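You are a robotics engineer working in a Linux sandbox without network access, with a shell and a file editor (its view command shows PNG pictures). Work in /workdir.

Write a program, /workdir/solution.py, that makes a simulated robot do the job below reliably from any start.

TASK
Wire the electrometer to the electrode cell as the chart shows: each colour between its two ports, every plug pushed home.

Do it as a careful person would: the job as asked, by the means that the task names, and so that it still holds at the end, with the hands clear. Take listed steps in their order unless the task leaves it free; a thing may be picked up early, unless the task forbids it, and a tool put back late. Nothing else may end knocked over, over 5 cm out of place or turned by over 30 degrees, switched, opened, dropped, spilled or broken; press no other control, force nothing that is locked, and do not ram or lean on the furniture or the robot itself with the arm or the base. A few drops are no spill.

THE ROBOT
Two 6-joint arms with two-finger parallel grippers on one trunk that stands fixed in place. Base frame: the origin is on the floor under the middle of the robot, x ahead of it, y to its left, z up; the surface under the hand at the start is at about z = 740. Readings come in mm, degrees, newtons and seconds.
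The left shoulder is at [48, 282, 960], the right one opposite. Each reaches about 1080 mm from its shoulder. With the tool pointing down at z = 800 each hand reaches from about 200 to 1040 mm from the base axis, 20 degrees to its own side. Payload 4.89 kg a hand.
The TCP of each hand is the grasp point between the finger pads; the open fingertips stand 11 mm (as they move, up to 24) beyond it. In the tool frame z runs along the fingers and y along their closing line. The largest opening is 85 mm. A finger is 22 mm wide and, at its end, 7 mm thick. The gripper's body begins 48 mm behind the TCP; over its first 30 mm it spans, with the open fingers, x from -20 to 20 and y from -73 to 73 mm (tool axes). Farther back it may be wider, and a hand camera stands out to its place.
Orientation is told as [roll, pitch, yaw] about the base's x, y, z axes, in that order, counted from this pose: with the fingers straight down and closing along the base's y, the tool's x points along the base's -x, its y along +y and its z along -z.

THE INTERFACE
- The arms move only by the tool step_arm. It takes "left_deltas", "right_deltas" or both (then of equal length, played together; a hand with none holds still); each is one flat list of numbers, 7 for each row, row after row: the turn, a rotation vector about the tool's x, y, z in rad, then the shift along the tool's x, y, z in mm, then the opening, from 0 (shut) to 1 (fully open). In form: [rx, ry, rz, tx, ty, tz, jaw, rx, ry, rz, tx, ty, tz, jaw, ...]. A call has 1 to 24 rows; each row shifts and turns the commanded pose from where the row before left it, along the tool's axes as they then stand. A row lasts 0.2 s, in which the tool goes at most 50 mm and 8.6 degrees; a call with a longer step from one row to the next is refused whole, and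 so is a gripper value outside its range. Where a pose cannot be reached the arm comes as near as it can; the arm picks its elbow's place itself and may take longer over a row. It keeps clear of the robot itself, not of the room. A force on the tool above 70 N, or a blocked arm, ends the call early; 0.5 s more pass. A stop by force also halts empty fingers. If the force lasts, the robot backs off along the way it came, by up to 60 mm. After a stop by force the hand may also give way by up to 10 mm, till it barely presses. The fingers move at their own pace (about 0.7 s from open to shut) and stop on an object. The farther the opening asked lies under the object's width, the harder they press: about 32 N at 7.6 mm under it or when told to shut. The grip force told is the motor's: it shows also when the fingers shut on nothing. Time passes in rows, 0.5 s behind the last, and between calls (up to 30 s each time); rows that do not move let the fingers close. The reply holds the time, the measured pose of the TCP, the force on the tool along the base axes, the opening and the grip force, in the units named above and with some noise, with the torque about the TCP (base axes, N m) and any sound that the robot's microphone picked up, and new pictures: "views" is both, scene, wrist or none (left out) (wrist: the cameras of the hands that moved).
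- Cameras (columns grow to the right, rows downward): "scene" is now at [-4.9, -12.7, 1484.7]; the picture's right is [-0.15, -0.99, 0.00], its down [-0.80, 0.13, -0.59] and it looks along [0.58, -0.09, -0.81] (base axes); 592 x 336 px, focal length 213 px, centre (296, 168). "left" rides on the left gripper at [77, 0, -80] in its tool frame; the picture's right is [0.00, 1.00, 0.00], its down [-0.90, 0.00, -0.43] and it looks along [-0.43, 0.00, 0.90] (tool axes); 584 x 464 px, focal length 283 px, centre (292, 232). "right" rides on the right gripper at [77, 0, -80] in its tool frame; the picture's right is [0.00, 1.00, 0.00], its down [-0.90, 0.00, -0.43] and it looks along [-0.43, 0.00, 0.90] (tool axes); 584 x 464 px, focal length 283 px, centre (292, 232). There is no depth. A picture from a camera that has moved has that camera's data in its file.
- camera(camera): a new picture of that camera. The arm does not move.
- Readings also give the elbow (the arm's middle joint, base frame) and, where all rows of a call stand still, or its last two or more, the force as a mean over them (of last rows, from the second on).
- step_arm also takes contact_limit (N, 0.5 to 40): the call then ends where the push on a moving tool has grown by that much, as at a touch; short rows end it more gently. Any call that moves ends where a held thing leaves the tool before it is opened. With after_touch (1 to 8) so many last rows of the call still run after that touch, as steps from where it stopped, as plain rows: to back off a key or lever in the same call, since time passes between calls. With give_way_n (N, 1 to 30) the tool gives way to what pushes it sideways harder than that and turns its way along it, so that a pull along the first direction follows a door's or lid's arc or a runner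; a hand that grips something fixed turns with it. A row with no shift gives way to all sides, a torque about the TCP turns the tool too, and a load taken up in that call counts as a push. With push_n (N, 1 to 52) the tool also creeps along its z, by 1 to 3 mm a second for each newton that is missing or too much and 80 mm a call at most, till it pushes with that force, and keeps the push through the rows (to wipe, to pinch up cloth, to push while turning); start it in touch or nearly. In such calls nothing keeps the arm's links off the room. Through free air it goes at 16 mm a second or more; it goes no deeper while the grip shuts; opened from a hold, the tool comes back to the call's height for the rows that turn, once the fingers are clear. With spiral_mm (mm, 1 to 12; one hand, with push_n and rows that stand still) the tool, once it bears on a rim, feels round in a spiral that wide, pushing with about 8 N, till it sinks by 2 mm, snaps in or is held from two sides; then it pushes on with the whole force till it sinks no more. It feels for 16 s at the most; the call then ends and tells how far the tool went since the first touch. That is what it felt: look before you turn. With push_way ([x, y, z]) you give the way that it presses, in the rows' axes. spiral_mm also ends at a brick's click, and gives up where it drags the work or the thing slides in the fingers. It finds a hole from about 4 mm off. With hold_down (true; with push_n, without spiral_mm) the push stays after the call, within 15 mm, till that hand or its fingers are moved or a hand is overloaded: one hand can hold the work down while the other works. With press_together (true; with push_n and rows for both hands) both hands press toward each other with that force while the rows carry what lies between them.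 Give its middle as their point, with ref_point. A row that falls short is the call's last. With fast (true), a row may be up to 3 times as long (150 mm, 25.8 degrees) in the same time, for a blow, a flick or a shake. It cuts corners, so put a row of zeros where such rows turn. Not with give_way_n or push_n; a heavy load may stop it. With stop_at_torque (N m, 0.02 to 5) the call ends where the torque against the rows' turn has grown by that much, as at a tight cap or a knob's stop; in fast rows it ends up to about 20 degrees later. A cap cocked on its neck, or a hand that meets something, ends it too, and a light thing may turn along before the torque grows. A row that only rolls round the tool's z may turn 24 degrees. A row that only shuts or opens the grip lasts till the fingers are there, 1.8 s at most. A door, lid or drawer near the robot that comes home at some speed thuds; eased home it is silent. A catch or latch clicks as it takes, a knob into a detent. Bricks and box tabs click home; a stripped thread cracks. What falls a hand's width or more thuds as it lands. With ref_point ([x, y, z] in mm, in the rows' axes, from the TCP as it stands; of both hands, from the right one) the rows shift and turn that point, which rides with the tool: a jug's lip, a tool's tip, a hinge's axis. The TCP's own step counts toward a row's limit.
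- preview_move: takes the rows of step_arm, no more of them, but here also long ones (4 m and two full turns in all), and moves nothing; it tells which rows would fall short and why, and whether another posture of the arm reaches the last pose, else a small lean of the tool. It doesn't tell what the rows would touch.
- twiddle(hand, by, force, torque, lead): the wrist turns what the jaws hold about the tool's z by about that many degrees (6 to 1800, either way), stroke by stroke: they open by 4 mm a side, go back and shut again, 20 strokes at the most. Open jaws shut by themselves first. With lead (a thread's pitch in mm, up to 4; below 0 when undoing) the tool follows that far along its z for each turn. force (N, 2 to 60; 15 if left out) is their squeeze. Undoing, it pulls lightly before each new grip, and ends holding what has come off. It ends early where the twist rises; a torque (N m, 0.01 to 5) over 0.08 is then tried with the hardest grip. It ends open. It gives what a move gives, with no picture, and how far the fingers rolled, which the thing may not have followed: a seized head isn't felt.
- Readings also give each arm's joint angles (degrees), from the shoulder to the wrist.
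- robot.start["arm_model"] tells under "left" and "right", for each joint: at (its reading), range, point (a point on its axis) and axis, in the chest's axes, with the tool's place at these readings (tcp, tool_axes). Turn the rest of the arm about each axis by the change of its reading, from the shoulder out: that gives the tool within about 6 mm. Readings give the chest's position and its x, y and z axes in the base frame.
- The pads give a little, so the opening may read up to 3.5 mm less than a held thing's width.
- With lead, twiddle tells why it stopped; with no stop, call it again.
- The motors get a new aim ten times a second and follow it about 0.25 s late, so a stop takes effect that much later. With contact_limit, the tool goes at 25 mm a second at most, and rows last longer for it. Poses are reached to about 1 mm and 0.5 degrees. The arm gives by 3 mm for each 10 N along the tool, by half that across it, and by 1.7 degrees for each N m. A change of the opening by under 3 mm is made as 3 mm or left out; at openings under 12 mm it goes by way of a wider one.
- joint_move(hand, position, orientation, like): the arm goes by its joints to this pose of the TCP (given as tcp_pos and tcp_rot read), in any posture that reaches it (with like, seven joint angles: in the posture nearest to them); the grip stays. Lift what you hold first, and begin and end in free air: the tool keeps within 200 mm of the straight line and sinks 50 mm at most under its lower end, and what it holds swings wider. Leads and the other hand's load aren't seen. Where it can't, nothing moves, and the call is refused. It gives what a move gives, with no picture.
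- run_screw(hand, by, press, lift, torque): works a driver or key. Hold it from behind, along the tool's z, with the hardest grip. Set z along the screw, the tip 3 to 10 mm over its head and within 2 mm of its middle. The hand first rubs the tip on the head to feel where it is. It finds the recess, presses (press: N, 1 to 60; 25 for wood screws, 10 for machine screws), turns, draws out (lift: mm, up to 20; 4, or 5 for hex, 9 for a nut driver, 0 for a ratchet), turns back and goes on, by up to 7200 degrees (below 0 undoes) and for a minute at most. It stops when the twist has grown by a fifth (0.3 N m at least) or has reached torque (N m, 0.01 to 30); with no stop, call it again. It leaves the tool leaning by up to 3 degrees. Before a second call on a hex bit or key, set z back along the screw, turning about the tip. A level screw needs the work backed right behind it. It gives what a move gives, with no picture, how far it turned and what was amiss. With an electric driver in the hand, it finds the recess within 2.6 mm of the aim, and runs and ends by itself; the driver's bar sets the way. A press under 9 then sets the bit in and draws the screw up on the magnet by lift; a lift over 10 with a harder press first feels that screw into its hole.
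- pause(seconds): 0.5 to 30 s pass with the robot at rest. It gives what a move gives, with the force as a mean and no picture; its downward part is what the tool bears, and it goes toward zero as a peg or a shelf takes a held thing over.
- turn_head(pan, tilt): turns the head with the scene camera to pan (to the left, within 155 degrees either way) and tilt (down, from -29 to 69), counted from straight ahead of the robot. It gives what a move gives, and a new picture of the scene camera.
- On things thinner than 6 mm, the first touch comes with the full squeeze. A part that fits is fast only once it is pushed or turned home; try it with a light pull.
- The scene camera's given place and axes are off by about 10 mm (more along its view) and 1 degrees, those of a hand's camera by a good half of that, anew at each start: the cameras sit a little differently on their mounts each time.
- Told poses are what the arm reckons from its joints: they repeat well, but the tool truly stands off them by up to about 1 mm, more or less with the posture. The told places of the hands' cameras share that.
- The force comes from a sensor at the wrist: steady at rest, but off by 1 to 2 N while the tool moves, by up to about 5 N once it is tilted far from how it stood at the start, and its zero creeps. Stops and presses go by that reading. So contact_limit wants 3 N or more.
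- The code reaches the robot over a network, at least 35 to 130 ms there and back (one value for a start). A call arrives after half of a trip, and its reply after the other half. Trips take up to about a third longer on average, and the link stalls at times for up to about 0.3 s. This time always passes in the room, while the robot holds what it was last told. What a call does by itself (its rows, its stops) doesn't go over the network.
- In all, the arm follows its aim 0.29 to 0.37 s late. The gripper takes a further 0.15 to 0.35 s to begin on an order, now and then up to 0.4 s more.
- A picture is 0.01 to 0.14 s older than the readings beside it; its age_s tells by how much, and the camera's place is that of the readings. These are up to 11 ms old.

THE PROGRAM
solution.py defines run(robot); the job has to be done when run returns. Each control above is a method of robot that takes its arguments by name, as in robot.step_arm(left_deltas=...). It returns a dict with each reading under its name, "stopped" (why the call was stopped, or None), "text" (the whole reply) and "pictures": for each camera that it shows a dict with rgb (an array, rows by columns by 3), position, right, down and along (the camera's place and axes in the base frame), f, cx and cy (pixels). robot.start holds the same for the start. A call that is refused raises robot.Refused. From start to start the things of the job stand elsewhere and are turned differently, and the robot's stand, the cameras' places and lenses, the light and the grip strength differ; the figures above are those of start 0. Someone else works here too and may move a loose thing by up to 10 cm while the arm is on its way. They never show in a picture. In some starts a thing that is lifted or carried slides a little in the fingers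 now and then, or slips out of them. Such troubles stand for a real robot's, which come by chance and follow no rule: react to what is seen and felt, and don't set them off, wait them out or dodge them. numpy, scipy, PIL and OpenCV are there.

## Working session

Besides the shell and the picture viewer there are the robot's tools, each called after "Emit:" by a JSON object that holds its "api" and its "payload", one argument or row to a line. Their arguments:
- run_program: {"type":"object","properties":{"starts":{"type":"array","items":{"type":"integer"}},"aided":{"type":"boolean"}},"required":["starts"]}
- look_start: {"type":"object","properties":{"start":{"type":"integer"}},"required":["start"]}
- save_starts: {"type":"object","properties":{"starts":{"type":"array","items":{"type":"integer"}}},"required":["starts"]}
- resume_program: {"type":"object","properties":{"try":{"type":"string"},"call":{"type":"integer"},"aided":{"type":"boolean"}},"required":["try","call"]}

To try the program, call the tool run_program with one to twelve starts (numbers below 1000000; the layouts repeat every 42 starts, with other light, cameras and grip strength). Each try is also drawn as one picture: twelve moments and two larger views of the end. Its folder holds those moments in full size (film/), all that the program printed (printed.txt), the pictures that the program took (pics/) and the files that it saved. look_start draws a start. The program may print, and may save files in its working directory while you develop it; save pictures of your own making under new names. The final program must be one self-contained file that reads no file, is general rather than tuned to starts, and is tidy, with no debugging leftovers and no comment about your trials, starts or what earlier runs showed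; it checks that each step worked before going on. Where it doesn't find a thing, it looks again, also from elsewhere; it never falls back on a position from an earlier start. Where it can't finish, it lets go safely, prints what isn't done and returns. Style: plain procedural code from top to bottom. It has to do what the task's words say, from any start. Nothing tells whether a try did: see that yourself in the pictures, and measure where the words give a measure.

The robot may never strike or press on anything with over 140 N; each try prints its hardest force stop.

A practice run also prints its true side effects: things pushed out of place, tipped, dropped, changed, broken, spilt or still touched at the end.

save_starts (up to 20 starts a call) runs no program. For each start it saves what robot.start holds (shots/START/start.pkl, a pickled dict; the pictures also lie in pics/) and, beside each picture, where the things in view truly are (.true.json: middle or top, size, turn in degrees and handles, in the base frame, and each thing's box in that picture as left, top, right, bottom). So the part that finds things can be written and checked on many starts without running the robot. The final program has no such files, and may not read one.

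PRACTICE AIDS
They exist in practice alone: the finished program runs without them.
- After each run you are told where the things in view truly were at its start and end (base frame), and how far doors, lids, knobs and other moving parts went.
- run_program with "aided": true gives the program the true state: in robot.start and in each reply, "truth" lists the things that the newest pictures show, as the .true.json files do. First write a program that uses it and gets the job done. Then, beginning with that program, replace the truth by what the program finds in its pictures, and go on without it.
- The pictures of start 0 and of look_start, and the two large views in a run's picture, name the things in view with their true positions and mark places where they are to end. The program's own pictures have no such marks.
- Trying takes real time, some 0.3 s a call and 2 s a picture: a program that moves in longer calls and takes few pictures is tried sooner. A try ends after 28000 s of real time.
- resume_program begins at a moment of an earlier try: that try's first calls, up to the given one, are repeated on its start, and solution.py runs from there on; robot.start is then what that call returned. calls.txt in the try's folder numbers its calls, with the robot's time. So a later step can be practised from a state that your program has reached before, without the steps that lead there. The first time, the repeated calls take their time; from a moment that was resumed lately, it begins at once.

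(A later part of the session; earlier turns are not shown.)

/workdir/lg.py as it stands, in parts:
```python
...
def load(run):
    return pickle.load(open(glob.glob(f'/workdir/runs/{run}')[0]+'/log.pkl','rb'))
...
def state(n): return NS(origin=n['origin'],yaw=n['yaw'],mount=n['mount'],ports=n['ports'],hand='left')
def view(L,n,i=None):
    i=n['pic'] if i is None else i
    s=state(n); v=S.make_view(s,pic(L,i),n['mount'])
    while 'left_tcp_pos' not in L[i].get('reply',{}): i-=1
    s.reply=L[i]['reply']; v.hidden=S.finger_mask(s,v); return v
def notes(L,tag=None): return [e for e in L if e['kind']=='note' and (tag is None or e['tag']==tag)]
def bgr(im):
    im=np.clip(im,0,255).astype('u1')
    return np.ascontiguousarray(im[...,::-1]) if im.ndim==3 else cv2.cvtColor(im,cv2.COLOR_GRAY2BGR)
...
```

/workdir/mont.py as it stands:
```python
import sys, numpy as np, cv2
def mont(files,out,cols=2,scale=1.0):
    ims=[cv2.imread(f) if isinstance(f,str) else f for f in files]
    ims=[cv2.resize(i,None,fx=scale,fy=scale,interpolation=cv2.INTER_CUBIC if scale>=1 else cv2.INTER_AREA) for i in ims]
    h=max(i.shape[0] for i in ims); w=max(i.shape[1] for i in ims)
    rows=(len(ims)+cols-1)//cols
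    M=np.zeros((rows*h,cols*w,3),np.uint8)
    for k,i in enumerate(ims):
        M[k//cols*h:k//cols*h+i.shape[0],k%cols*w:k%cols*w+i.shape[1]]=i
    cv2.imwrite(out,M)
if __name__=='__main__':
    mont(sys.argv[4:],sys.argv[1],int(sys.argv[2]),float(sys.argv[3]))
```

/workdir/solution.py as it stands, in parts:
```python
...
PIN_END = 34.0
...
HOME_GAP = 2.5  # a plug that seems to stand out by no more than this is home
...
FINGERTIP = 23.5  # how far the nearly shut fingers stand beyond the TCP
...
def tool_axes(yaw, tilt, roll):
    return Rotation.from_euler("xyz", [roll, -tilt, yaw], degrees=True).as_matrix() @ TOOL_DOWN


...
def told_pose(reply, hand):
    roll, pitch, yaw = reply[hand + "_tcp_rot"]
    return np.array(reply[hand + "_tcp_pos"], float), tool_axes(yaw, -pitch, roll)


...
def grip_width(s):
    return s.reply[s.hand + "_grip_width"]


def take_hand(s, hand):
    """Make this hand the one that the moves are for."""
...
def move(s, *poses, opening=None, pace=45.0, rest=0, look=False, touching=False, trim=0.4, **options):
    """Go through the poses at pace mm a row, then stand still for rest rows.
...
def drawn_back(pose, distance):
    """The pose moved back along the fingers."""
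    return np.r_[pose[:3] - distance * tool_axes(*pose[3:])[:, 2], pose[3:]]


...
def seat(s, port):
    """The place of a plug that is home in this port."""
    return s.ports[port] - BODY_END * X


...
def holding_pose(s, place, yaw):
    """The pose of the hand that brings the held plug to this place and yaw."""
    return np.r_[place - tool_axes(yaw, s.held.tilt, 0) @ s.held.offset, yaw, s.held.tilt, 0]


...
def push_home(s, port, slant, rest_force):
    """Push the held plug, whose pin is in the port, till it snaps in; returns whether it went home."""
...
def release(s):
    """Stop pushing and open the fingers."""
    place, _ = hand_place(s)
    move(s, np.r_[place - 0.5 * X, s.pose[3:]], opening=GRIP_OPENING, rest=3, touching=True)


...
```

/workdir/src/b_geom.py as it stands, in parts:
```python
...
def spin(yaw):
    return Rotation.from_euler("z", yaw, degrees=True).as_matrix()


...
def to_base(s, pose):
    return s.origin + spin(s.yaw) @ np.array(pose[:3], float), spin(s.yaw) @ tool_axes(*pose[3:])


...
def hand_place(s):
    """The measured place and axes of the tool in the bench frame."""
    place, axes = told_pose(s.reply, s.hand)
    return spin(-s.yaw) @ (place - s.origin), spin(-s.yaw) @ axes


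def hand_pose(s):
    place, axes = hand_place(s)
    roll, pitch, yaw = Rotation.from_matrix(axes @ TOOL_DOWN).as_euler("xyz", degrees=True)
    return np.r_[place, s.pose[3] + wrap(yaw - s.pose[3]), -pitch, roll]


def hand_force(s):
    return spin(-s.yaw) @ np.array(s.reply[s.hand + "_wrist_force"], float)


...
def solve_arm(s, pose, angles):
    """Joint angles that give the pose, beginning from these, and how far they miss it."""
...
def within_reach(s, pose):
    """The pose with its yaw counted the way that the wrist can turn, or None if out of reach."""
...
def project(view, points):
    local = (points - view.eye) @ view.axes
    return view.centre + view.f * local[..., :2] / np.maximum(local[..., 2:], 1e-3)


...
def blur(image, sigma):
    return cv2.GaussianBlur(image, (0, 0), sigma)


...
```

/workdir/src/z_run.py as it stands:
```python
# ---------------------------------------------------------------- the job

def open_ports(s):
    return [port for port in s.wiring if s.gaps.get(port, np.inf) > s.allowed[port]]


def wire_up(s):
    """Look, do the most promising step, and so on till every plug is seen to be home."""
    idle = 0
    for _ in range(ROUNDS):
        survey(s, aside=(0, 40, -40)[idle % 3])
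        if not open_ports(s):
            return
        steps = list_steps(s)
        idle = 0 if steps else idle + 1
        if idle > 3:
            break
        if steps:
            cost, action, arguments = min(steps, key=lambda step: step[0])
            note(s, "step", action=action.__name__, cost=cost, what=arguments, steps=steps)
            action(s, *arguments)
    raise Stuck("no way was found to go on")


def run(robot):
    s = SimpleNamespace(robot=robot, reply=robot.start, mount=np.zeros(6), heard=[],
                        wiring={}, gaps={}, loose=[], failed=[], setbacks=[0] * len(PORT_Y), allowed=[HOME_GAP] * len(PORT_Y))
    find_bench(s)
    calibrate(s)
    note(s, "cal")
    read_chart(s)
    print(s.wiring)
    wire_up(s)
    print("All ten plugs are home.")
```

View /workdir/v/a.png

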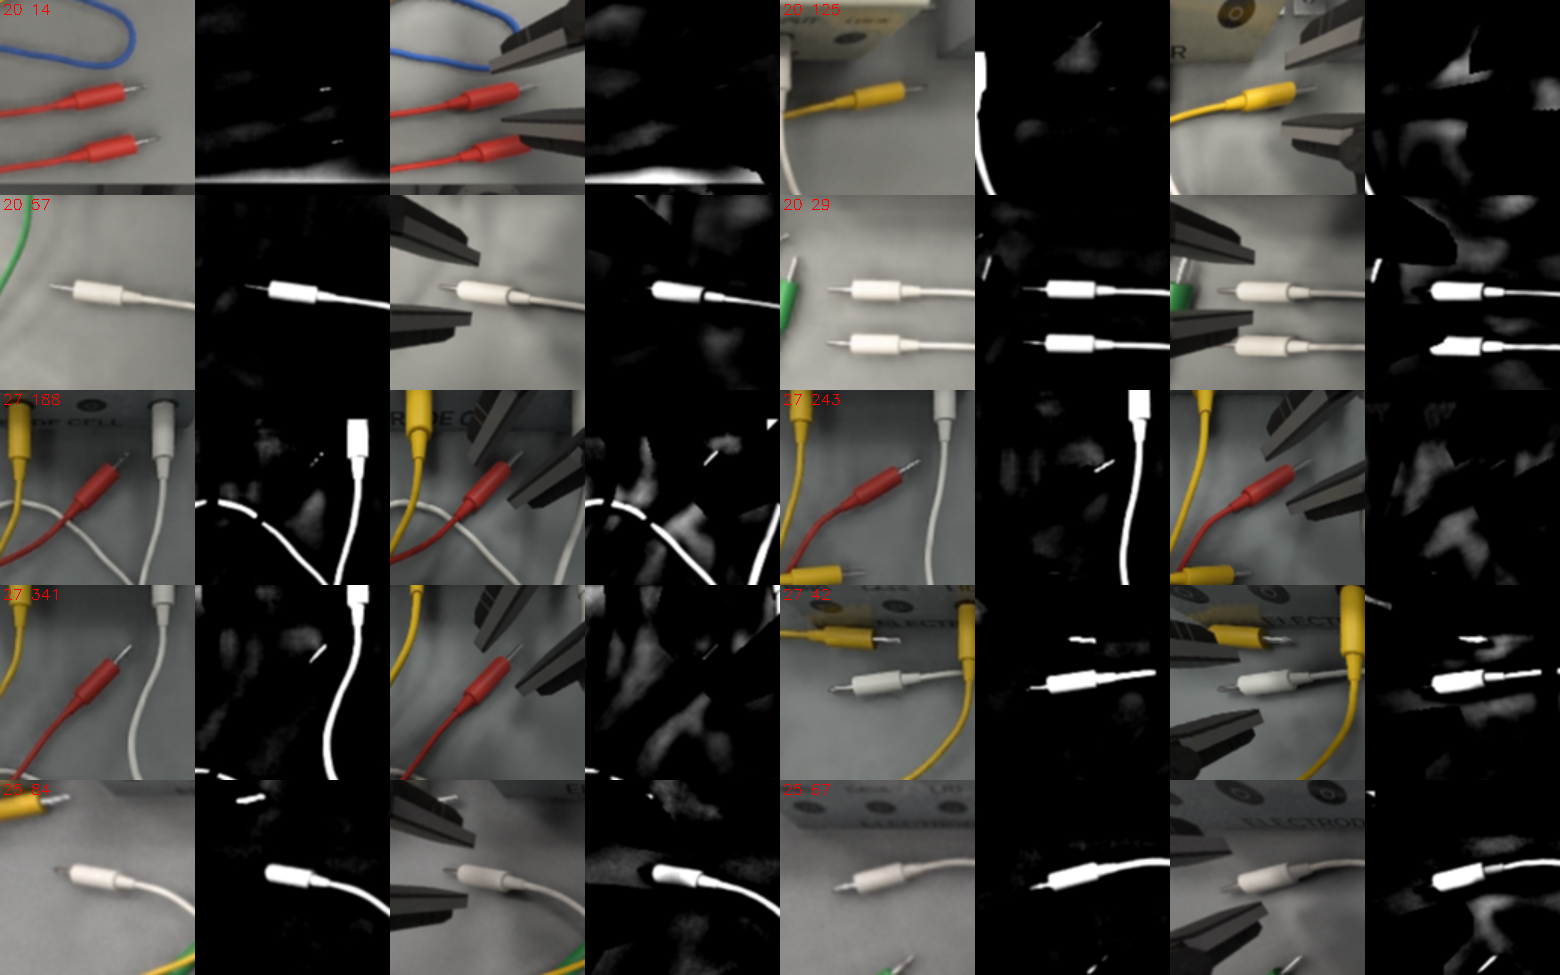

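```bash
cd /workdir && python3 - <<'EOF'
from lg import *
L=load('011_start27')
print(L[0]['reply']['arm_model']['left'])
print(L[0]['reply']['chest position'],L[0]['reply']['chest axes'])
for e in L:
    if e['kind']=='call' and e['call'] in (2,10,60,91,150,198,285,309):
        r=e['reply']; print(e['call'],r['left_tcp_pos'],r['left_joint angles'],r['left_elbow'],r.get('chest position'),r.get('chest axes'),r.get('right_tcp_pos'))
n=notes(L)[-1]; s=state(n); s.robot=NS(start=L[0]['reply']); s.pose=np.zeros(6); print(n['origin'],n['yaw'])
for e in L:
    if e['kind']=='call' and e['call'] in (2,10,60,91,150,198,285,309):
        s.reply=e['reply']; p=S.hand_pose(s); print(p.round(1),S.solve_arm(s,p,e['reply']['left_joint angles'])[0].round(1))
EOF
```

```text
{'at': [-88.44, 1.39, 0.0, 92.79, 94.19, 90.0, -88.44], 'range': [[-170.0, 170.0], [-95.0, 112.0], [0.0, 0.0], [2.0, 164.0], [-66.0, 273.0], [-170.0, 170.0], [-175.0, 175.0]], 'point': [[60.0, 420.0, 0.0], [198.0, 416.2, 0.0], [198.0, 416.2, 0.0], [67.3, 430.1, 424.9], [77.9, 821.0, 396.3], [204.9, 817.5, 396.3], [207.6, 917.5, 296.3]], 'axis': [[0.0, 0.0, -1.0], [-0.9996, 0.0272, 0.0], [0.0, 0.0, 0.0], [-0.9996, 0.0272, 0.0], [0.9996, -0.0272, 0.0], [0.0272, 0.9996, 0.0002], [0.0001, -0.0002, 1.0]], 'slides': [False, False, False, False, False, False, False], 'tcp': [207.6, 917.5, 154.3], 'tool_axes': [[-1.0, 0.0, 0.0001], [0.0, 1.0, 0.0002], [-0.0001, 0.0002, -1.0]]}
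[-0.1, 0.1, 960.0] [[1.0, -0.0002, 0.0], [0.0002, 1.0, 0.0], [0.0, 0.0, 1.0]]
2 [366.5, 366.8, 999.7] [-21.1, -41.6, 0.0, 142.7, 117.7, 83.8, -20.0] [-201.0, 312.0, 1278.1] [-0.1, 0.1, 960.0] [[1.0, 0.0, 0.0], [0.0, 1.0, 0.0001], [0.0, -0.0001, 1.0]] [399.5, -461.2, 1099.4]
10 [418.9, 505.9, 880.2] [-46.1, -14.7, 0.0, 153.2, 154.0, 74.4, -43.8] [-9.9, 337.0, 1371.0] [-0.1, 0.1, 960.0] [[1.0, 0.0, 0.0], [0.0, 1.0, 0.0], [0.0, 0.0, 1.0]] [399.6, -461.1, 1099.4]
60 [347.0, 710.6, 806.9] [-67.5, 9.1, 0.0, 139.5, 150.2, 85.3, 17.3] [92.0, 480.0, 1380.0] [-0.1, 0.1, 960.0] [[1.0, 0.0001, 0.0], [-0.0001, 1.0, 0.0001], [0.0, -0.0001, 1.0]] [399.6, -461.2, 1099.4]
91 [298.8, 571.3, 801.6] [-56.6, -5.4, 0.0, 159.7, 161.0, 94.2, 33.0] [43.9, 383.0, 1383.0] [-0.0, 0.2, 960.0] [[1.0, 0.0, -0.0001], [0.0, 1.0, -0.0002], [0.0001, 0.0002, 1.0]] [399.6, -461.1, 1099.4]
150 [364.7, 675.6, 771.5] [-59.8, 15.2, 0.0, 140.3, 155.5, 89.9, -17.7] [122.0, 512.9, 1369.9] [-0.1, 0.1, 960.0] [[1.0, 0.0, 0.0], [0.0, 1.0, 0.0], [0.0, 0.0, 1.0]] [399.5, -461.2, 1099.4]
198 [288.9, 570.9, 767.4] [-62.6, 3.4, 0.0, 159.7, 163.2, 90.1, -34.3] [77.9, 439.0, 1384.1] [-0.1, -0.1, 960.0] [[1.0, 0.0, 0.0], [0.0, 1.0, 0.0], [0.0, 0.0, 1.0]] [399.7, -461.2, 1099.3]
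285 [292.6, 303.5, 806.8] [-4.3, -13.0, 0.0, 159.1, 146.1, 90.1, -56.5] [-35.1, 406.0, 1374.2] [-0.1, 0.1, 960.0] [[1.0, 0.0, 0.0], [0.0, 1.0, 0.0], [0.0, 0.0, 1.0]] [399.6, -461.1, 1099.4]
309 [318.6, 571.5, 797.9] [-62.3, -4.5, 0.0, 159.5, 160.4, 84.2, -47.4] [50.8, 387.2, 1384.1] [-0.1, 0.1, 960.0] [[1.0, 0.0, 0.0], [0.0, 1.0, 0.0], [0.0, 0.0, 1.0]] [399.6, -461.1, 1099.4]
[489.25233412 370.82236174 739.89833993] -0.028158853569155096
[-1.228e+02 -4.100e+00  2.598e+02  2.000e-01  1.760e+01  1.000e-01] [-21.  -41.5   0.  142.8 117.8  83.9 -19.9]
[-7.040e+01  1.350e+02  1.403e+02  2.000e-01  2.190e+01 -1.000e-01] [-46.1 -14.8   0.  153.2 153.9  74.4 -43.8]
[-1.424e+02  3.397e+02  6.700e+01  8.470e+01  2.000e-01 -4.900e+00] [-67.5   9.1   0.  139.5 150.2  85.3  17.3]
[-1.906e+02  2.004e+02  6.170e+01  8.990e+01  7.900e+00 -1.000e-01] [-56.6  -5.4   0.  159.7 161.   94.2  33. ]
[-1.247e+02  3.047e+02  3.160e+01  4.210e+01  1.000e-01 -1.000e-01] [-59.7  15.2   0.  140.3 155.6  89.9 -17.6]
[-2.005e+02  2.000e+02  2.750e+01  2.820e+01 -0.000e+00  1.000e-01] [-62.5   3.3   0.  159.7 163.1  90.1 -34.3]
[-1.966e+02 -6.740e+01  6.690e+01 -5.210e+01 -1.000e-01  1.000e-01] [ -4.2 -13.    0.  159.1 146.1  90.1 -56.3]
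[-170.8  200.6   58.    14.6    7.9    0. ] [-62.3  -4.5   0.  159.5 160.4  84.2 -47.4]
```

```bash
cd /workdir && ls shots | tr '\n' ' '; python3 - <<'EOF'
import pickle
R=pickle.load(open('/workdir/rough.pkl','rb')); print(type(R), list(R.items())[:2] if isinstance(R,dict) else R[:2])
EOF
head -30 t12.py
```

```text
0 1 10 11 12 13 14 15 16 17 18 19 2 20 21 22 23 24 25 26 27 28 29 3 4 5 6 7 8 9 <class 'dict'> [(0, (np.float32(13.36875), np.float64(634.0), np.float64(-54.0), np.float64(-45.0))), (1, (np.float32(13.13523), np.float64(640.0), np.float64(-132.0), np.float64(-45.0)))]
from lg import *
import time
np.set_printoptions(precision=2,suppress=True,linewidth=150)
def marg(sc):
    r=range(5); k=sorted(S.permutations(r),key=lambda c:-sc[r,c].sum()); return k[0],round(sc[r,k[0]].sum()-sc[r,k[1]].sum(),2),sc[r,k[0]]
for r in sorted(glob.glob('runs/00[89]_*')):
    L=load(r[5:]); n=notes(L,'cal')[0]
    idx={e['call']:i for i,e in enumerate(L) if e['kind']=='call'}
    c=n['call']
    labs=[view(L,n,idx[c-6]),view(L,n,idx[c-1])]
    vs=[view(L,m) for m in notes(L,'chart')]
    t=time.time()
    print(r,[len(S.find_discs(v,S.CHART_PLACE + 240 * S.Y - 200 * S.CHART_DOWN, -0.7 * S.Y, 0.7 * S.CHART_DOWN, (685, 570), 12.0)) for v in vs],[S.chart_lines(v) is not None for v in vs])
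    lines=np.array([[S.CHART_PLACE+k*43.3*S.CHART_DOWN+y*S.Y for y in (80,-80)] for k in range(-2,3)])
    print('  col',marg(S.line_colours(vs[0],lines)))
    for side,o in enumerate((1,-1)):
        sc=np.array([[S.likeness(labs[side],p,vs[1-side],w) for p in n['ports'][5*side:5*side+5]] for w in lines[:,side]+o*67*S.Y])
        print('  ',side,marg(sc))
print(time.time()-t)
```

```bash
cd /workdir && cat > t22.py <<'EOF'
from lg import *
import time
R=pickle.load(open('/workdir/rough.pkl','rb'))
for k in range(30):
    st=pickle.load(open(f'shots/{k}/start.pkl','rb')); _,x,y,yaw=R[k]
    s=NS(origin=np.array([x,y,740.]),yaw=yaw,robot=NS(start=st),pose=np.zeros(6))
    corners=[S.to_base(s,[-150,y_,0,0,0,0])[0][:2] for y_ in (-250,370)]
    piv={h:np.array(m['point'][0][:2]) for h,m in st['arm_model'].items()}
    w,i=sorted(piv,key=lambda h:max(np.linalg.norm(c-piv[h]) for c in corners)); s.hand=w
    pb={h:(S.spin(-yaw)@(np.r_[piv[h],740]-s.origin))[:2].round() for h in piv}
    print(k,w,'pivot in bench frame',pb[w],'other',pb[i],'yaw',yaw)
s.hand='left'
t=time.time()
for _ in range(20): S.within_reach(s,[-100,50,24,80,0,10])
print((time.time()-t)/20)
EOF
python3 t22.py
```

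```text
0 left pivot in bench frame [-741.  -71.] other [-147. -665.] yaw -45.0
1 left pivot in bench frame [-800.  -20.] other [-206. -614.] yaw -45.0
2 left pivot in bench frame [-526.  -51.] other [-526. -891.] yaw 0.0
3 left pivot in bench frame [-538.    3.] other [-538. -837.] yaw 0.0
4 left pivot in bench frame [-529.  -51.] other [-529. -891.] yaw 0.0
5 left pivot in bench frame [-701. -234.] other [-107. -828.] yaw -45.0
6 left pivot in bench frame [-743.  -81.] other [-149. -675.] yaw -45.0
7 left pivot in bench frame [-526.  -27.] other [-526. -867.] yaw 0.0
8 left pivot in bench frame [-796. -143.] other [-202. -737.] yaw -45.0
9 left pivot in bench frame [-741.  -92.] other [-147. -686.] yaw -45.0
10 left pivot in bench frame [-790. -175.] other [-196. -769.] yaw -45.0
11 left pivot in bench frame [-750.  -88.] other [-156. -682.] yaw -45.0
12 left pivot in bench frame [-523.  -57.] other [-523. -897.] yaw 0.0
13 left pivot in bench frame [-779. -181.] other [-185. -775.] yaw -45.0
14 left pivot in bench frame [-526.  -33.] other [-526. -873.] yaw 0.0
15 left pivot in bench frame [-520.  -57.] other [-520. -897.] yaw 0.0
16 left pivot in bench frame [-803.  -98.] other [-209. -692.] yaw -45.0
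17 left pivot in bench frame [-688. -187.] other [ -94. -781.] yaw -45.0
18 left pivot in bench frame [-493.  -48.] other [-493. -888.] yaw 0.0
19 left pivot in bench frame [-790. -179.] other [-196. -773.] yaw -45.0
20 left pivot in bench frame [-803. -103.] other [-209. -697.] yaw -45.0
21 left pivot in bench frame [-694. -185.] other [-100. -779.] yaw -45.0
22 left pivot in bench frame [-541. -108.] other [-541. -948.] yaw 0.0
23 left pivot in bench frame [-794. -234.] other [-200. -828.] yaw -45.0
24 left pivot in bench frame [-532.    0.] other [-532. -840.] yaw 0.0
25 left pivot in bench frame [-788. -177.] other [-194. -771.] yaw -45.0
26 left pivot in bench frame [-786.  -90.] other [-192. -684.] yaw -45.0
27 left pivot in bench frame [-430.   54.] other [-430. -786.] yaw 0.0
28 left pivot in bench frame [-577.   39.] other [-577. -801.] yaw 0.0
29 left pivot in bench frame [-800. -151.] other [-206. -745.] yaw -45.0
0.0034014344215393066
```

```bash
cd /workdir && cat > t23.py <<'EOF'
from lg import *
import time
from scipy.ndimage import map_coordinates
X,Y,Z=S.X,S.Y,S.Z
def edges():
    """segments (start, end) in the plug's axes"""
    arc=np.radians(np.linspace(-60,60,13)); parts=[]
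    for l,r in ((16,6.5),(-16,6.5),(-28,3.0)):
        parts.append(np.c_[np.full(13,l),r*np.sin(arc),r*np.cos(arc)])
    for sd in (1,-1):
        parts.append(np.linspace([-27.5,3.0*sd,0],[-19,4.15*sd,0],13))
    return np.array(parts)
E=edges()
def fit(view,mid,verbose=False):
    lv=np.log(S.blur(view.rgb,0.8)+10); gv,gu=np.gradient(lv,axis=(0,1))
    G=np.array(list(S.product(np.arange(-30,41,2.),np.arange(-14,8.1,.5),(0.,2.,4.),(-.5,0,.5))))
    p=np.radians(G[:,0]); 
    rise=np.max([16*np.abs(np.sin(p))+6.5*np.cos(p),34*np.sin(p)+2,-28*np.sin(p)+3],axis=0)-6.5+G[:,2]
    Rm=S.Rotation.from_rotvec(p[:,None]*Y).as_matrix()
    pts=np.einsum('gij,pkj->gpki',Rm,E)+(mid+np.c_[G[:,1],G[:,3],rise])[:,None,None]
    px=S.project(view,pts); t=np.diff(px,axis=2); t/=np.linalg.norm(t,axis=-1,keepdims=True); c=(px[:,:,1:]+px[:,:,:-1])/2
    co=[c[...,1],c[...,0]]
    d=np.stack([map_coordinates(gu[...,k],co,order=1)*t[...,1]-map_coordinates(gv[...,k],co,order=1)*t[...,0] for k in range(3)],-1)
    m=np.linalg.norm(d.mean(axis=2),axis=-1)
    sc=np.sqrt(m).sum(1)-0.01*G[:,2]-0.002*np.abs(G[:,0])
    i=np.argmax(sc); far=np.abs(G[:,0]-G[i,0])>7
    return G[i],rise[i],sc[i],sc[far].max(),px[i],m[i]
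ims=[]
for run in sys.argv[1:]:
    L=load(run); N=notes(L)
    for k,n in enumerate(N):
        if n['tag']=='inhand':
            pr=N[k+1]; bad=pr['tag']=='probe' and pr['force'][0]<-9
            v=view(L,n); s=state(n); s.reply=L[n['pic']]['reply']; pl,ax=S.hand_place(s)
            mid=pl+ax@n['held']['offset']; t0=time.time()
            g,rise,sc,sc2,px,m=fit(v,mid)
            tip=rise-34*np.sin(np.radians(g[0]))
            print(run[-2:],n['call'],n['colour'],'BAD' if bad else 'ok ',g,'tip dz %.1f'%tip,'score %.2f %.2f'%(sc,sc2),m.round(2),'F',S.hand_force(s).round(1),'%.1fs'%(time.time()-t0))
            c=S.project(v,mid); im=bgr(v.rgb); z=2; x0,y0=int(c[0])-35,int(c[1])-75
            im=cv2.resize(im[y0:y0+135,x0:x0+70],None,fx=z,fy=z,interpolation=cv2.INTER_CUBIC)
            for q in ((px-(x0,y0)+.5)*z).reshape(-1,2)[::2]: im[int(q[1])%270,int(q[0])%140]=(255,0,255)
            cv2.putText(im,'%d %s p%d'%(n['call'],'BAD' if bad else 'ok',g[0]),(2,264),0,.45,(0,255,255),1)
            ims.append(im)
mont(ims,'v/a.png',12,1)
EOF
python3 t23.py 011_start27 011_start25 011_start20
```

```text
27 19 green ok  [ 0.   0.   0.  -0.5] tip dz 0.0 score 2.37 2.36 [0.27 0.07 0.25 0.12 0.55] F [-0.1 -0.4  0.5] 0.7s
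27 28 white ok  [40.  -8.5  0.  -0.5] tip dz -4.5 score 2.24 2.22 [0.66 0.31 0.02 0.07 0.31] F [ 0.  -0.6  0.2] 0.7s
27 37 yellow ok  [-2.  -1.5  0.  -0.5] tip dz 1.7 score 2.64 2.41 [0.64 0.06 0.25 0.26 0.37] F [-0.2 -0.8  0.4] 0.7s
27 54 white ok  [ 34.  -14.    4.   -0.5] tip dz -0.5 score 2.25 2.08 [0.4  0.33 0.06 0.18 0.22] F [ 0.1 -1.   0.9] 0.7s
27 64 blue ok  [-2.  -1.   0.  -0.5] tip dz 1.7 score 2.13 2.09 [0.26 0.13 0.08 0.06 0.56] F [ 0.1 -0.8  0.2] 0.7s
27 73 red ok  [ 0.  -2.   0.  -0.5] tip dz 0.0 score 2.33 2.32 [0.23 0.04 0.2  0.1  0.81] F [ 0.3 -0.2  0.1] 0.7s
27 159 red BAD [-4.  -2.5  2.  -0.5] tip dz 5.5 score 2.51 2.34 [0.35 0.06 0.24 0.22 0.56] F [ 0.3 -1.1  0.3] 0.7s
27 256 green ok  [ 0.   0.5  0.  -0.5] tip dz 0.0 score 2.72 2.33 [0.49 0.1  0.22 0.31 0.46] F [ 0.4 -0.5  1.4] 0.7s
27 265 red BAD [-6.  -2.   0.  -0.5] tip dz 5.2 score 2.53 2.33 [0.27 0.1  0.21 0.13 0.75] F [0.6 0.2 0. ] 0.7s
27 319 blue ok  [-2.  -2.   0.  -0.5] tip dz 1.7 score 2.22 2.03 [0.27 0.24 0.09 0.04 0.53] F [-0.   0.4  0.6] 0.7s
27 336 yellow ok  [ 0.  -2.   0.  -0.5] tip dz 0.0 score 2.62 2.34 [0.66 0.05 0.18 0.24 0.44] F [ 0.3 -0.3  1.3] 0.7s
27 345 red ok  [ 0.  -0.5  0.  -0.5] tip dz 0.0 score 2.31 2.26 [0.28 0.03 0.22 0.17 0.54] F [0.1 0.4 0.4] 0.6s
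25 18 red ok  [-12.    3.    0.   -0.5] tip dz 10.3 score 2.29 2.26 [0.14 0.09 0.18 0.31 0.45] F [-0.6  0.7 -0.4] 0.6s
25 28 green ok  [-10.    1.    2.   -0.5] tip dz 10.6 score 2.33 2.21 [0.16 0.14 0.15 0.28 0.46] F [-0.4  0.4  0.1] 0.7s
25 37 white ok  [ 8. -1.  0.  0.] tip dz -2.6 score 2.42 2.37 [0.6  0.17 0.04 0.42 0.17] F [0.1 0.8 0.6] 0.7s
25 62 blue ok  [-10.    1.5   2.   -0.5] tip dz 10.6 score 2.02 2.02 [0.16 0.08 0.14 0.18 0.34] F [-0.4  0.1 -0.1] 0.6s
25 79 yellow ok  [0. 0. 0. 0.] tip dz 0.0 score 2.53 2.31 [0.39 0.08 0.28 0.28 0.32] F [ 0.4  0.4 -0.2] 0.6s
25 88 white BAD [ 40.  -12.5   4.    0. ] tip dz -0.5 score 2.37 2.34 [0.59 0.29 0.06 0.18 0.27] F [ 0.1  0.1 -0.3] 0.7s
25 116 blue ok  [ 0.   0.5  0.  -0.5] tip dz 0.0 score 2.19 2.08 [0.35 0.06 0.1  0.14 0.43] F [-0.6  0.4 -0.4] 0.6s
25 125 white ok  [40.  -8.5  0.  -0.5] tip dz -4.5 score 2.49 2.32 [0.61 0.03 0.13 0.29 0.53] F [-0.1  0.6 -0.4] 0.6s
25 142 green BAD [40.  -8.5  0.  -0.5] tip dz -4.5 score 2.14 2.04 [0.35 0.01 0.2  0.36 0.23] F [-0.3  0.1 -0.6] 0.6s
25 294 red ok  [0. 0. 0. 0.] tip dz 0.0 score 2.30 2.10 [0.3  0.07 0.22 0.21 0.32] F [-0.1  0.8 -0.7] 0.7s
25 303 green ok  [40.  -7.5  0.   0. ] tip dz -4.5 score 2.07 1.88 [0.31 0.01 0.17 0.31 0.27] F [-0.2  0.5 -0.1] 0.7s
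25 329 yellow ok  [40.  -8.5  0.  -0.5] tip dz -4.5 score 2.44 2.43 [0.5  0.03 0.12 0.47 0.35] F [ 0.4  0.4 -0.9] 0.7s
20 21 green ok  [-10.    2.    0.   -0.5] tip dz 8.6 score 2.38 2.30 [0.19 0.08 0.12 0.36 0.54] F [ 0.4 -0.6  0.6] 0.6s
20 33 white ok  [36.  -7.   0.   0.5] tip dz -4.5 score 2.46 2.18 [0.5  0.48 0.01 0.2  0.33] F [ 0.1 -0.2  0.7] 0.6s
20 43 green ok  [ 0.  -0.5  0.  -0.5] tip dz 0.0 score 2.41 2.23 [0.35 0.05 0.21 0.29 0.36] F [ 0.6 -0.7  0.8] 0.5s
20 52 red ok  [-20.    0.    0.   -0.5] tip dz 17.7 score 2.42 2.30 [0.23 0.08 0.14 0.36 0.52] F [ 0.2 -0.2  0.1] 0.6s
20 61 white ok  [40.   8.   2.  -0.5] tip dz -2.5 score 2.37 2.14 [0.14 0.09 0.22 0.37 0.52] F [-0.  -0.4  0.4] 0.7s
20 71 blue ok  [-24.   -1.    0.   -0.5] tip dz 21.7 score 2.17 2.16 [0.18 0.11 0.12 0.17 0.48] F [ 0.5 -0.2  0.4] 0.6s
20 120 yellow ok  [ 0.  -1.   0.  -0.5] tip dz 0.0 score 2.52 2.30 [0.47 0.05 0.3  0.22 0.36] F [ 0.1 -0.3  0.4] 0.7s
20 135 blue ok  [ 0.   0.5  0.  -0.5] tip dz 0.0 score 2.47 2.30 [0.33 0.04 0.22 0.22 0.56] F [0.2 0.4 0.6] 0.6s
20 161 yellow ok  [40.   7.5  2.  -0.5] tip dz -2.5 score 2.40 2.39 [0.16 0.09 0.2  0.4  0.53] F [-0.1 -0.1  0.9] 0.7s
20 197 red BAD [14.  -1.5  0.  -0.5] tip dz -4.5 score 2.30 2.15 [0.37 0.19 0.07 0.29 0.23] F [ 0.1 -0.   0.8] 0.7s
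20 216 red ok  [ 0.  -1.5  2.   0. ] tip dz 2.0 score 2.35 2.20 [0.3  0.05 0.29 0.16 0.46] F [-0.3 -0.4  1.3] 0.7s
```

View /workdir/v/a.png

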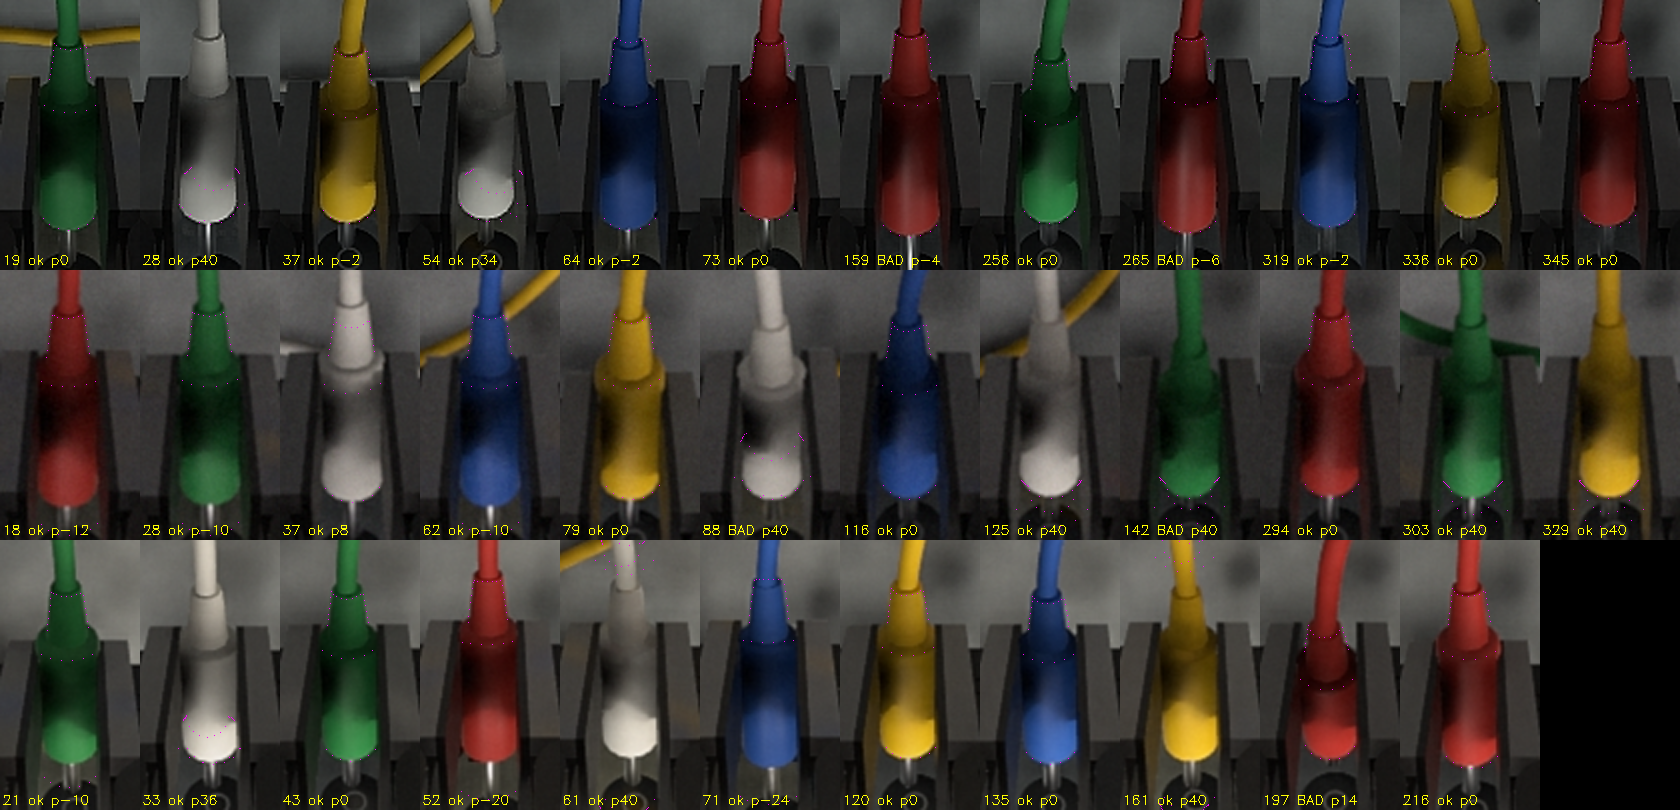

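```bash
cd /workdir && cp solution.py v/sol_011.py && cat > mkexp.py <<'EOF'
from lg import *
run,call,body=sys.argv[1],int(sys.argv[2]),sys.argv[3]
L=load(run); n=[n for n in notes(L) if n['call']<=call][-1]; st=[m for m in notes(L,'step') if m['call']<=call]
h=[m for m in notes(L,'inhand') if m['call']<=call]
base=''.join(open(f).read() for f in sorted(glob.glob('src/[a-g]_*.py')))+open('src/z_run.py').read()
pre='''
def restore(robot):
    robot.start.setdefault("arm_model",%r); robot.start.setdefault("chest position",%r)
    s=SimpleNamespace(robot=robot,reply=robot.start,mount=np.array(%r),heard=[],wiring=%r,gaps=%r,loose=[],failed=[],setbacks=[0]*10,allowed=[HOME_GAP]*10,
        origin=np.array(%r),yaw=%r,ports=np.array(%r))
    take_hand(s,"left")
'''%(L[0]['reply']['arm_model'],list(L[0]['reply']['chest position']),n['mount'].tolist(),st[-1]['wiring'],{k:float(v) for k,v in st[-1]['gaps'].items()},n['origin'].tolist(),float(n['yaw']),n['ports'].tolist())
if h: pre+='    s.held=SimpleNamespace(offset=np.array(%r),tilt=%r); s.port=%d\n'%(h[-1]['held']['offset'].tolist(),float(h[-1]['held']['tilt']),h[-1]['port'])
pre+='    return s\n'
open('solution.py','w').write(base+pre+open(body).read()+open('src/harness.py').read())
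EOF
cat > e1.py <<'EOF'

def say(s,tag):
    r=s.reply; print('  ',tag,'pose',hand_pose(s).round(1),'F',(hand_force(s)-s.f0).round(1),'T',r['left_ft_torque'],'w',grip_width(s),r['stopped'],[l[:160] for l in r['text'].split('\n') if not l.startswith(('left_','right','chest','head ','t:','pictures','left joints'))],flush=True)
def regrip(s,port,tilt,deep):
    place=seat(s,port)
    pose=np.r_[place-6*X+(4.7+deep-FINGERTIP)*tool_axes(0,tilt,0)[:,2],0,tilt,0]
    release(s); move(s,drawn_back(s.pose,20),drawn_back(pose,20),rest=1); move(s,pose,rest=1); move(s,pose,opening=0,rest=2,touching=True)
    s.held=SimpleNamespace(offset=tool_axes(*pose[3:]).T@(place-pose[:3]),tilt=tilt)
    move(s,pose-np.r_[4*X,0,0,0],pace=2,touching=True); say(s,'pull4')
    move(s,pose-np.r_[28*X,0,0,0],pace=4,rest=1,touching=True); say(s,'out')
def tip_pose(s,port,tilt,depth,up=0):
    tip=s.held.offset+tool_axes(0,s.held.tilt,0).T@(PIN_END*X)
    return np.r_[s.ports[port]+depth*X+up*Z-tool_axes(0,tilt,0)@tip,0,tilt,0]
def recover(s,port):
    move(s,s.pose-np.r_[25*X,0,0,0],pace=5,touching=True)
    b=seat(s,port)-26*X
    move(s,holding_pose(s,b,0),rest=2,trim=.9,look=True); s.heard=[]
    move(s,holding_pose(s,b+14*X,0),pace=7,rest=1,touching=True); say(s,'rec probe')
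    ok=push_home(s,port,np.zeros(3),s.f0); say(s,'rec push'); return ok
def run(robot):
    s=restore(robot); port=s.port; s.opening=0; s.f0=hand_force(s)
    b=seat(s,port)-26*X
    move(s,holding_pose(s,b+14*X,0),pace=7,rest=1,touching=True); say(s,'probe'); push_home(s,port,np.zeros(3),s.f0); say(s,'home')
    for how,held,shown,deep in EXP:
        print(how,held,shown,deep)
        regrip(s,port,held,deep)
        move(s,tip_pose(s,port,shown,-8),rest=2,trim=.9,look=True); s.f0=hand_force(s); s.heard=[]
        move(s,tip_pose(s,port,shown,6),pace=7,rest=1,touching=True); say(s,'probe')
        if how=='give':
            move(s,s.pose+np.r_[16*X,0,0,0],pace=2,touching=True,give_way_n=2); say(s,'give')
            s.aim=told_pose(s.reply,s.hand); s.pose=hand_pose(s)
        if how=='open':
            move(s,s.pose+np.r_[6*X,0,0,0],pace=2,touching=True,contact_limit=10); say(s,'in')
            s.aim=told_pose(s.reply,s.hand); s.pose=hand_pose(s)
            move(s,s.pose,opening=17,rest=2,touching=True,look=True); say(s,'open')
            tilt=8; pose=np.r_[s.pose[0],s.pose[1],(seat(s,port)+(4.7-FINGERTIP)*tool_axes(0,tilt,0)[:,2])[2],0,shown,0]
            move(s,pose,rest=1,touching=True); move(s,pose,opening=0,rest=2,touching=True,look=True); say(s,'shut')
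            move(s,s.pose+np.r_[13*X,0,0,0],pace=3,touching=True,contact_limit=25); say(s,'push')
        if not s.heard and not recover(s,port): print('LOST'); return
    release(s); move(s,drawn_back(s.pose,60))
EXP=[('give',0,8,0),('give',12,0,4),('give',22,0,8),('open',0,8,0),('open',12,0,4),('open',22,0,8)]
EOF
python3 mkexp.py 011_start20 21 e1.py && python3 -c "import ast;ast.parse(open('/workdir/solution.py').read())"; head -25 runs/011_start20/calls.txt | cut -c1-150
```

```text
1 5.3 s step_arm
2 7.7 s step_arm
3 9.9 s step_arm
4 11.5 s step_arm
5 13.9 s step_arm
6 17.6 s step_arm
7 20.3 s step_arm
8 22.1 s step_arm
9 24.6 s step_arm
10 27.0 s step_arm
11 29.2 s step_arm
12 31.4 s step_arm
13 35.9 s step_arm
14 38.5 s step_arm
15 45.0 s step_arm
16 48.6 s step_arm
17 51.2 s step_arm
18 57.4 s step_arm
19 60.3 s step_arm
20 62.2 s step_arm
21 66.4 s step_arm
22 68.2 s step_arm
23 69.7 s step_arm
24 71.3 s step_arm
25 73.3 s step_arm
```

Emit:
{"api": "resume_program", "payload": {
  "try": "011_start20",
  "call": 21,
  "aided": true
}}

```text
start 20: the program ran to its end; ended at 135 s after 45 calls; force stops 0; side effects: rw green lead a is still touched; picture: runs/012_start20/film.png
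truly, at the start (base frame, mm): red test lead middle [670.0, 229.0, 739.0]; red plug middle [597.0, 86.0, 746.0], turned -33.0 degrees; red plug middle [567.0, 105.0, 746.0], turned -32.0 degrees; white test lead middle [445.0, -189.0, 743.0]; white plug middle [548.0, -66.0, 746.0], turned 124.0 degrees; white plug middle [573.0, -92.0, 746.0], turned 9.0 degrees; blue test lead middle [710.0, 115.0, 744.0]; blue plug middle [827.0, 230.0, 746.0], turned 132.0 degrees; blue plug middle [842.0, 202.0, 746.0], turned 132.0 degrees; green test lead middle [395.0, -98.0, 743.0]; green plug middle [518.0, 7.0, 746.0], turned 114.0 degrees; green plug middle [538.0, -23.0, 746.0], turned -1.0 degrees; yellow test lead middle [704.0, 103.0, 744.0]; yellow plug middle [669.0, -54.0, 746.0], turned 162.0 degrees; yellow plug middle [650.0, -48.0, 746.0], turned 161.0 degrees
truly, at the end (base frame, mm): red test lead middle [669.0, 230.0, 738.0]; red plug middle [597.0, 86.0, 746.0], turned -33.0 degrees; white test lead middle [445.0, -189.0, 743.0]; white plug middle [548.0, -66.0, 746.0], turned 124.0 degrees; white plug middle [573.0, -92.0, 746.0], turned 9.0 degrees; blue test lead middle [710.0, 115.0, 744.0]; blue plug middle [827.0, 230.0, 746.0], turned 132.0 degrees; blue plug middle [842.0, 202.0, 746.0], turned 132.0 degrees; green test lead middle [625.0, 143.0, 749.0]; green plug middle [815.0, 94.0, 775.0], turned -169.0 degrees; green plug middle [610.0, -45.0, 747.0], turned 28.0 degrees; yellow test lead middle [704.0, 103.0, 744.0]; yellow plug middle [669.0, -54.0, 746.0], turned 162.0 degrees; yellow plug middle [650.0, -48.0, 746.0], turned 161.0 degrees; carrier board middle [1006.0, 342.0, 759.0], turned -135.0 degrees; specimen carrier middle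 [1059.0, 331.0, 823.0], turned -135.0 degrees
] F [-15.8   1.2   1.9] T [0.16, 0.1, 0.0] w 12.8 None ['heard: snap']
give 0 8 0
   pull4 pose [-23.3 221.6  56.4  -0.    0.3  -0. ] F [ 8.9  1.8 -0.2] T [0.01, -0.03, 0.04] w 12.8 None []
   out pose [-5.010e+01  2.214e+02  5.700e+01 -0.000e+00 -0.000e+00 -1.000e-01] F [ 0.   0.1 -0.2] T [0.09, 0.0, -0.01] w 12.8 None ['heard: pop']
   probe pose [-3.830e+01  2.215e+02  5.110e+01  2.000e-01  7.900e+00 -2.000e-01] F [-7.4  1.1 -0.8] T [0.09, 0.04, 0.04] w 12.8 None []
   give pose [-27.8 221.7  49.9   0.3   6.3  -0.3] F [-25.2   0.3   0.6] T [0.34, 0.23, -0.03] w 12.8 None []
   rec probe pose [-3.480e+01  2.209e+02  5.700e+01 -2.000e-01 -0.000e+00 -2.000e-01] F [ 0.  0. -1.] T [0.07, -0.03, 0.0] w 12.8 None []
   rec push pose [-1.460e+01  2.218e+02  5.520e+01 -1.000e-01 -6.000e-01 -1.000e-01] F [-9.3  2.5 -1. ] T [0.15, 0.14, 0.06] w 12.8 None ['heard: snap']
give 12 0 4
   pull4 pose [-2.670e+01  2.213e+02  5.200e+01  1.000e-01  1.250e+01 -2.000e-01] F [ 9.1  3.2 -0.2] T [0.06, -0.08, 0.12] w 12.8 None []
   out pose [-53.7 220.8  52.   -0.   12.2  -0.3] F [ 0.6 -0.3 -0.6] T [0.13, -0.01, 0.01] w 12.8 None ['heard: pop']
   probe pose [-3.510e+01  2.213e+02  6.070e+01  1.000e-01 -4.000e-01  2.000e-01] F [-6.4  1.   1.2] T [0.02, 0.0, 0.03] w 12.8 None []
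   give pose [-2.680e+01  2.218e+02  6.110e+01 -2.000e-01 -2.600e+00 -1.000e-01] F [-29.2   1.2   3.5] T [0.32, 0.29, 0.07] w 12.8 None []
   rec probe pose [-3.780e+01  2.209e+02  5.270e+01 -2.000e-01  1.210e+01  4.000e-01] F [-0.2  0.2  0.8] T [-0.02, -0.02, 0.01] w 12.8 None []
   rec push pose [-18.4 221.6  52.9  -0.   11.8   0.4] F [-10.3   1.7   1.5] T [0.09, 0.01, 0.05] w 12.8 None ['heard: snap']
give 22 0 8
   pull4 pose [-2.750e+01  2.215e+02  4.830e+01 -2.000e-01  2.230e+01  4.000e-01] F [9.7 3.9 1.3] T [0.12, -0.03, 0.2] w 12.8 None []
   out pose [-54.  220.8  47.8  -0.4  22.    0.3] F [ 0.5 -0.1  1. ] T [0.07, 0.05, 0.02] w 12.8 None ['heard: pop']
   probe pose [-3.360e+01  2.215e+02  6.360e+01  2.000e-01 -4.000e-01 -1.000e-01] F [-6.7 -0.9 -0.3] T [0.09, 0.04, -0.03] w 12.8 None []
   give pose [-2.540e+01  2.217e+02  6.700e+01  3.000e-01 -2.400e+00 -1.000e-01] F [-31.   -0.4   3.4] T [0.3, 0.3, -0.06] w 12.8 None []
   rec probe pose [-3.830e+01  2.212e+02  4.820e+01 -1.000e-01  2.200e+01 -2.000e-01] F [-0.7  0.1  1.3] T [0.02, 0.03, 0.0] w 12.8 None []
   rec push pose [-31.2 221.6  47.1  -0.   20.8  -0.3] F [-28.8  -2.6   3.2] T [0.27, 0.27, -0.06] w 12.8 None []
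LOST
real 148 cpu 1
```

```bash
cd /workdir && head -8 runs/012_start20/printed.txt; ls runs/012_start20/pics; python3 - <<'EOF'
import cv2,glob
from mont import mont
ims=[cv2.resize(cv2.imread(f)[150:420,222:362],None,fx=1.5,fy=1.5) for f in sorted(glob.glob('runs/012_start20/pics/*left.png'))[-7:]]
mont(ims,'v/a.png',7,1)
EOF
```

```text
   probe pose [-3.23e+01  2.21e+02  5.70e+01  5.00e-01  7.80e+00  2.00e-01] F [-4.   1.2  0.1] T [0.06, -0.08, 0.07] w 12.8 None []
   home pose [-1.940e+01  2.214e+02  5.730e+01  4.000e-01  7.400e+00  1.000e-01] F [-15.8   1.2   1.9] T [0.16, 0.1, 0.0] w 12.8 None ['heard: snap']
give 0 8 0
   pull4 pose [-23.3 221.6  56.4  -0.    0.3  -0. ] F [ 8.9  1.8 -0.2] T [0.01, -0.03, 0.04] w 12.8 None []
   out pose [-5.010e+01  2.214e+02  5.700e+01 -0.000e+00 -0.000e+00 -1.000e-01] F [ 0.   0.1 -0.2] T [0.09, 0.0, -0.01] w 12.8 None ['heard: pop']
   probe pose [-3.830e+01  2.215e+02  5.110e+01  2.000e-01  7.900e+00 -2.000e-01] F [-7.4  1.1 -0.8] T [0.09, 0.04, 0.04] w 12.8 None []
   give pose [-27.8 221.7  49.9   0.3   6.3  -0.3] F [-25.2   0.3   0.6] T [0.34, 0.23, -0.03] w 12.8 None []
   rec probe pose [-3.480e+01  2.209e+02  5.700e+01 -2.000e-01 -0.000e+00 -2.000e-01] F [ 0.  0. -1.] T [0.07, -0.03, 0.0] w 12.8 None []
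031_left.json
031_left.png
043_left.json
043_left.png
048_left.json
048_left.png
062_left.json
062_left.png
067_left.json
067_left.png
080_left.json
080_left.png
085_left.json
085_left.png
```

View /workdir/v/a.png

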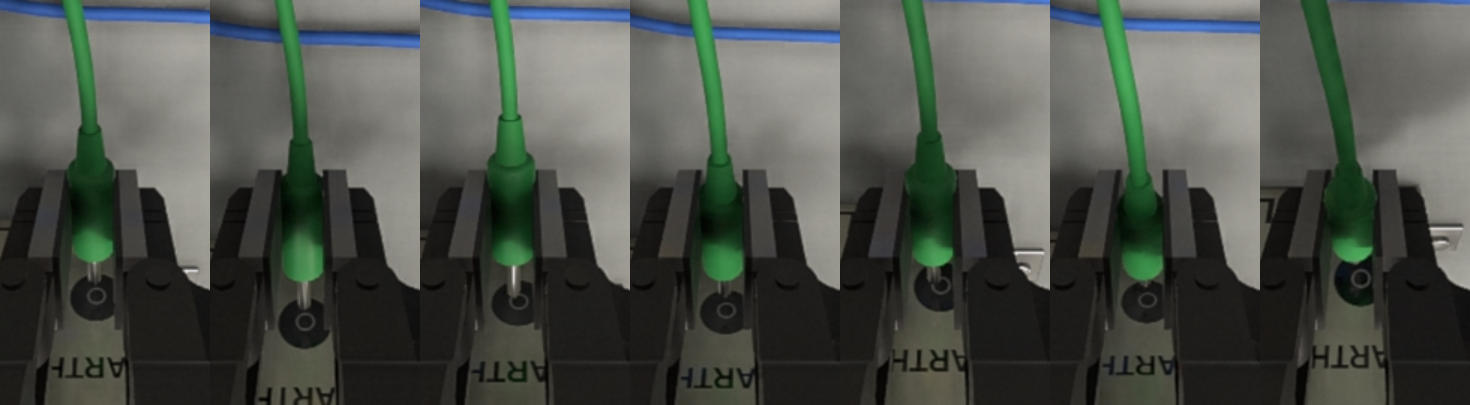

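```bash
cd /workdir && python3 - <<'EOF'
t=open('e1.py').read()
t=t[:t.index('def run(robot)')]+'''
np.set_printoptions(suppress=True)
def run(robot):
    s=restore(robot); port=s.port; s.opening=0; s.f0=hand_force(s)
    b=seat(s,port)-26*X
    move(s,holding_pose(s,b+14*X,0),pace=7,rest=1,touching=True); push_home(s,port,np.zeros(3),s.f0)
    for off,up in EXP:
        regrip(s,port,8,0)
        move(s,tip_pose(s,port,8+off,-6,up),rest=2,trim=.9); s.f0=hand_force(s); s.heard=[]; out=[]
        for depth in (4,6,8,10,13,16,19,22):
            move(s,tip_pose(s,port,8+off,depth,up),pace=7,rest=1,touching=True); f=s.f0-hand_force(s); out.append('%d:%.1f/%.1f%s'%(depth,f[0],f[2],'S' if s.heard else ''))
            if f[0]>15 or s.heard: break
        print('EXP',off,up,*out,flush=True)
        if not s.heard and not recover(s,port): print('LOST'); return
    release(s); move(s,drawn_back(s.pose,60))
EXP=[(0,0),(3,0),(-3,0),(5,0),(-5,0),(7,0),(-7,0),(0,2),(0,-2),(0,3),(0,-3),(4,2),(-4,-2),(4,-2),(-4,2)]
'''
t=t.replace("def say(s,tag):\n","def say(s,tag):\n    return\n")
open('e2.py','w').write(t)
EOF
python3 mkexp.py 011_start20 21 e2.py
```

```text
(no output)
```

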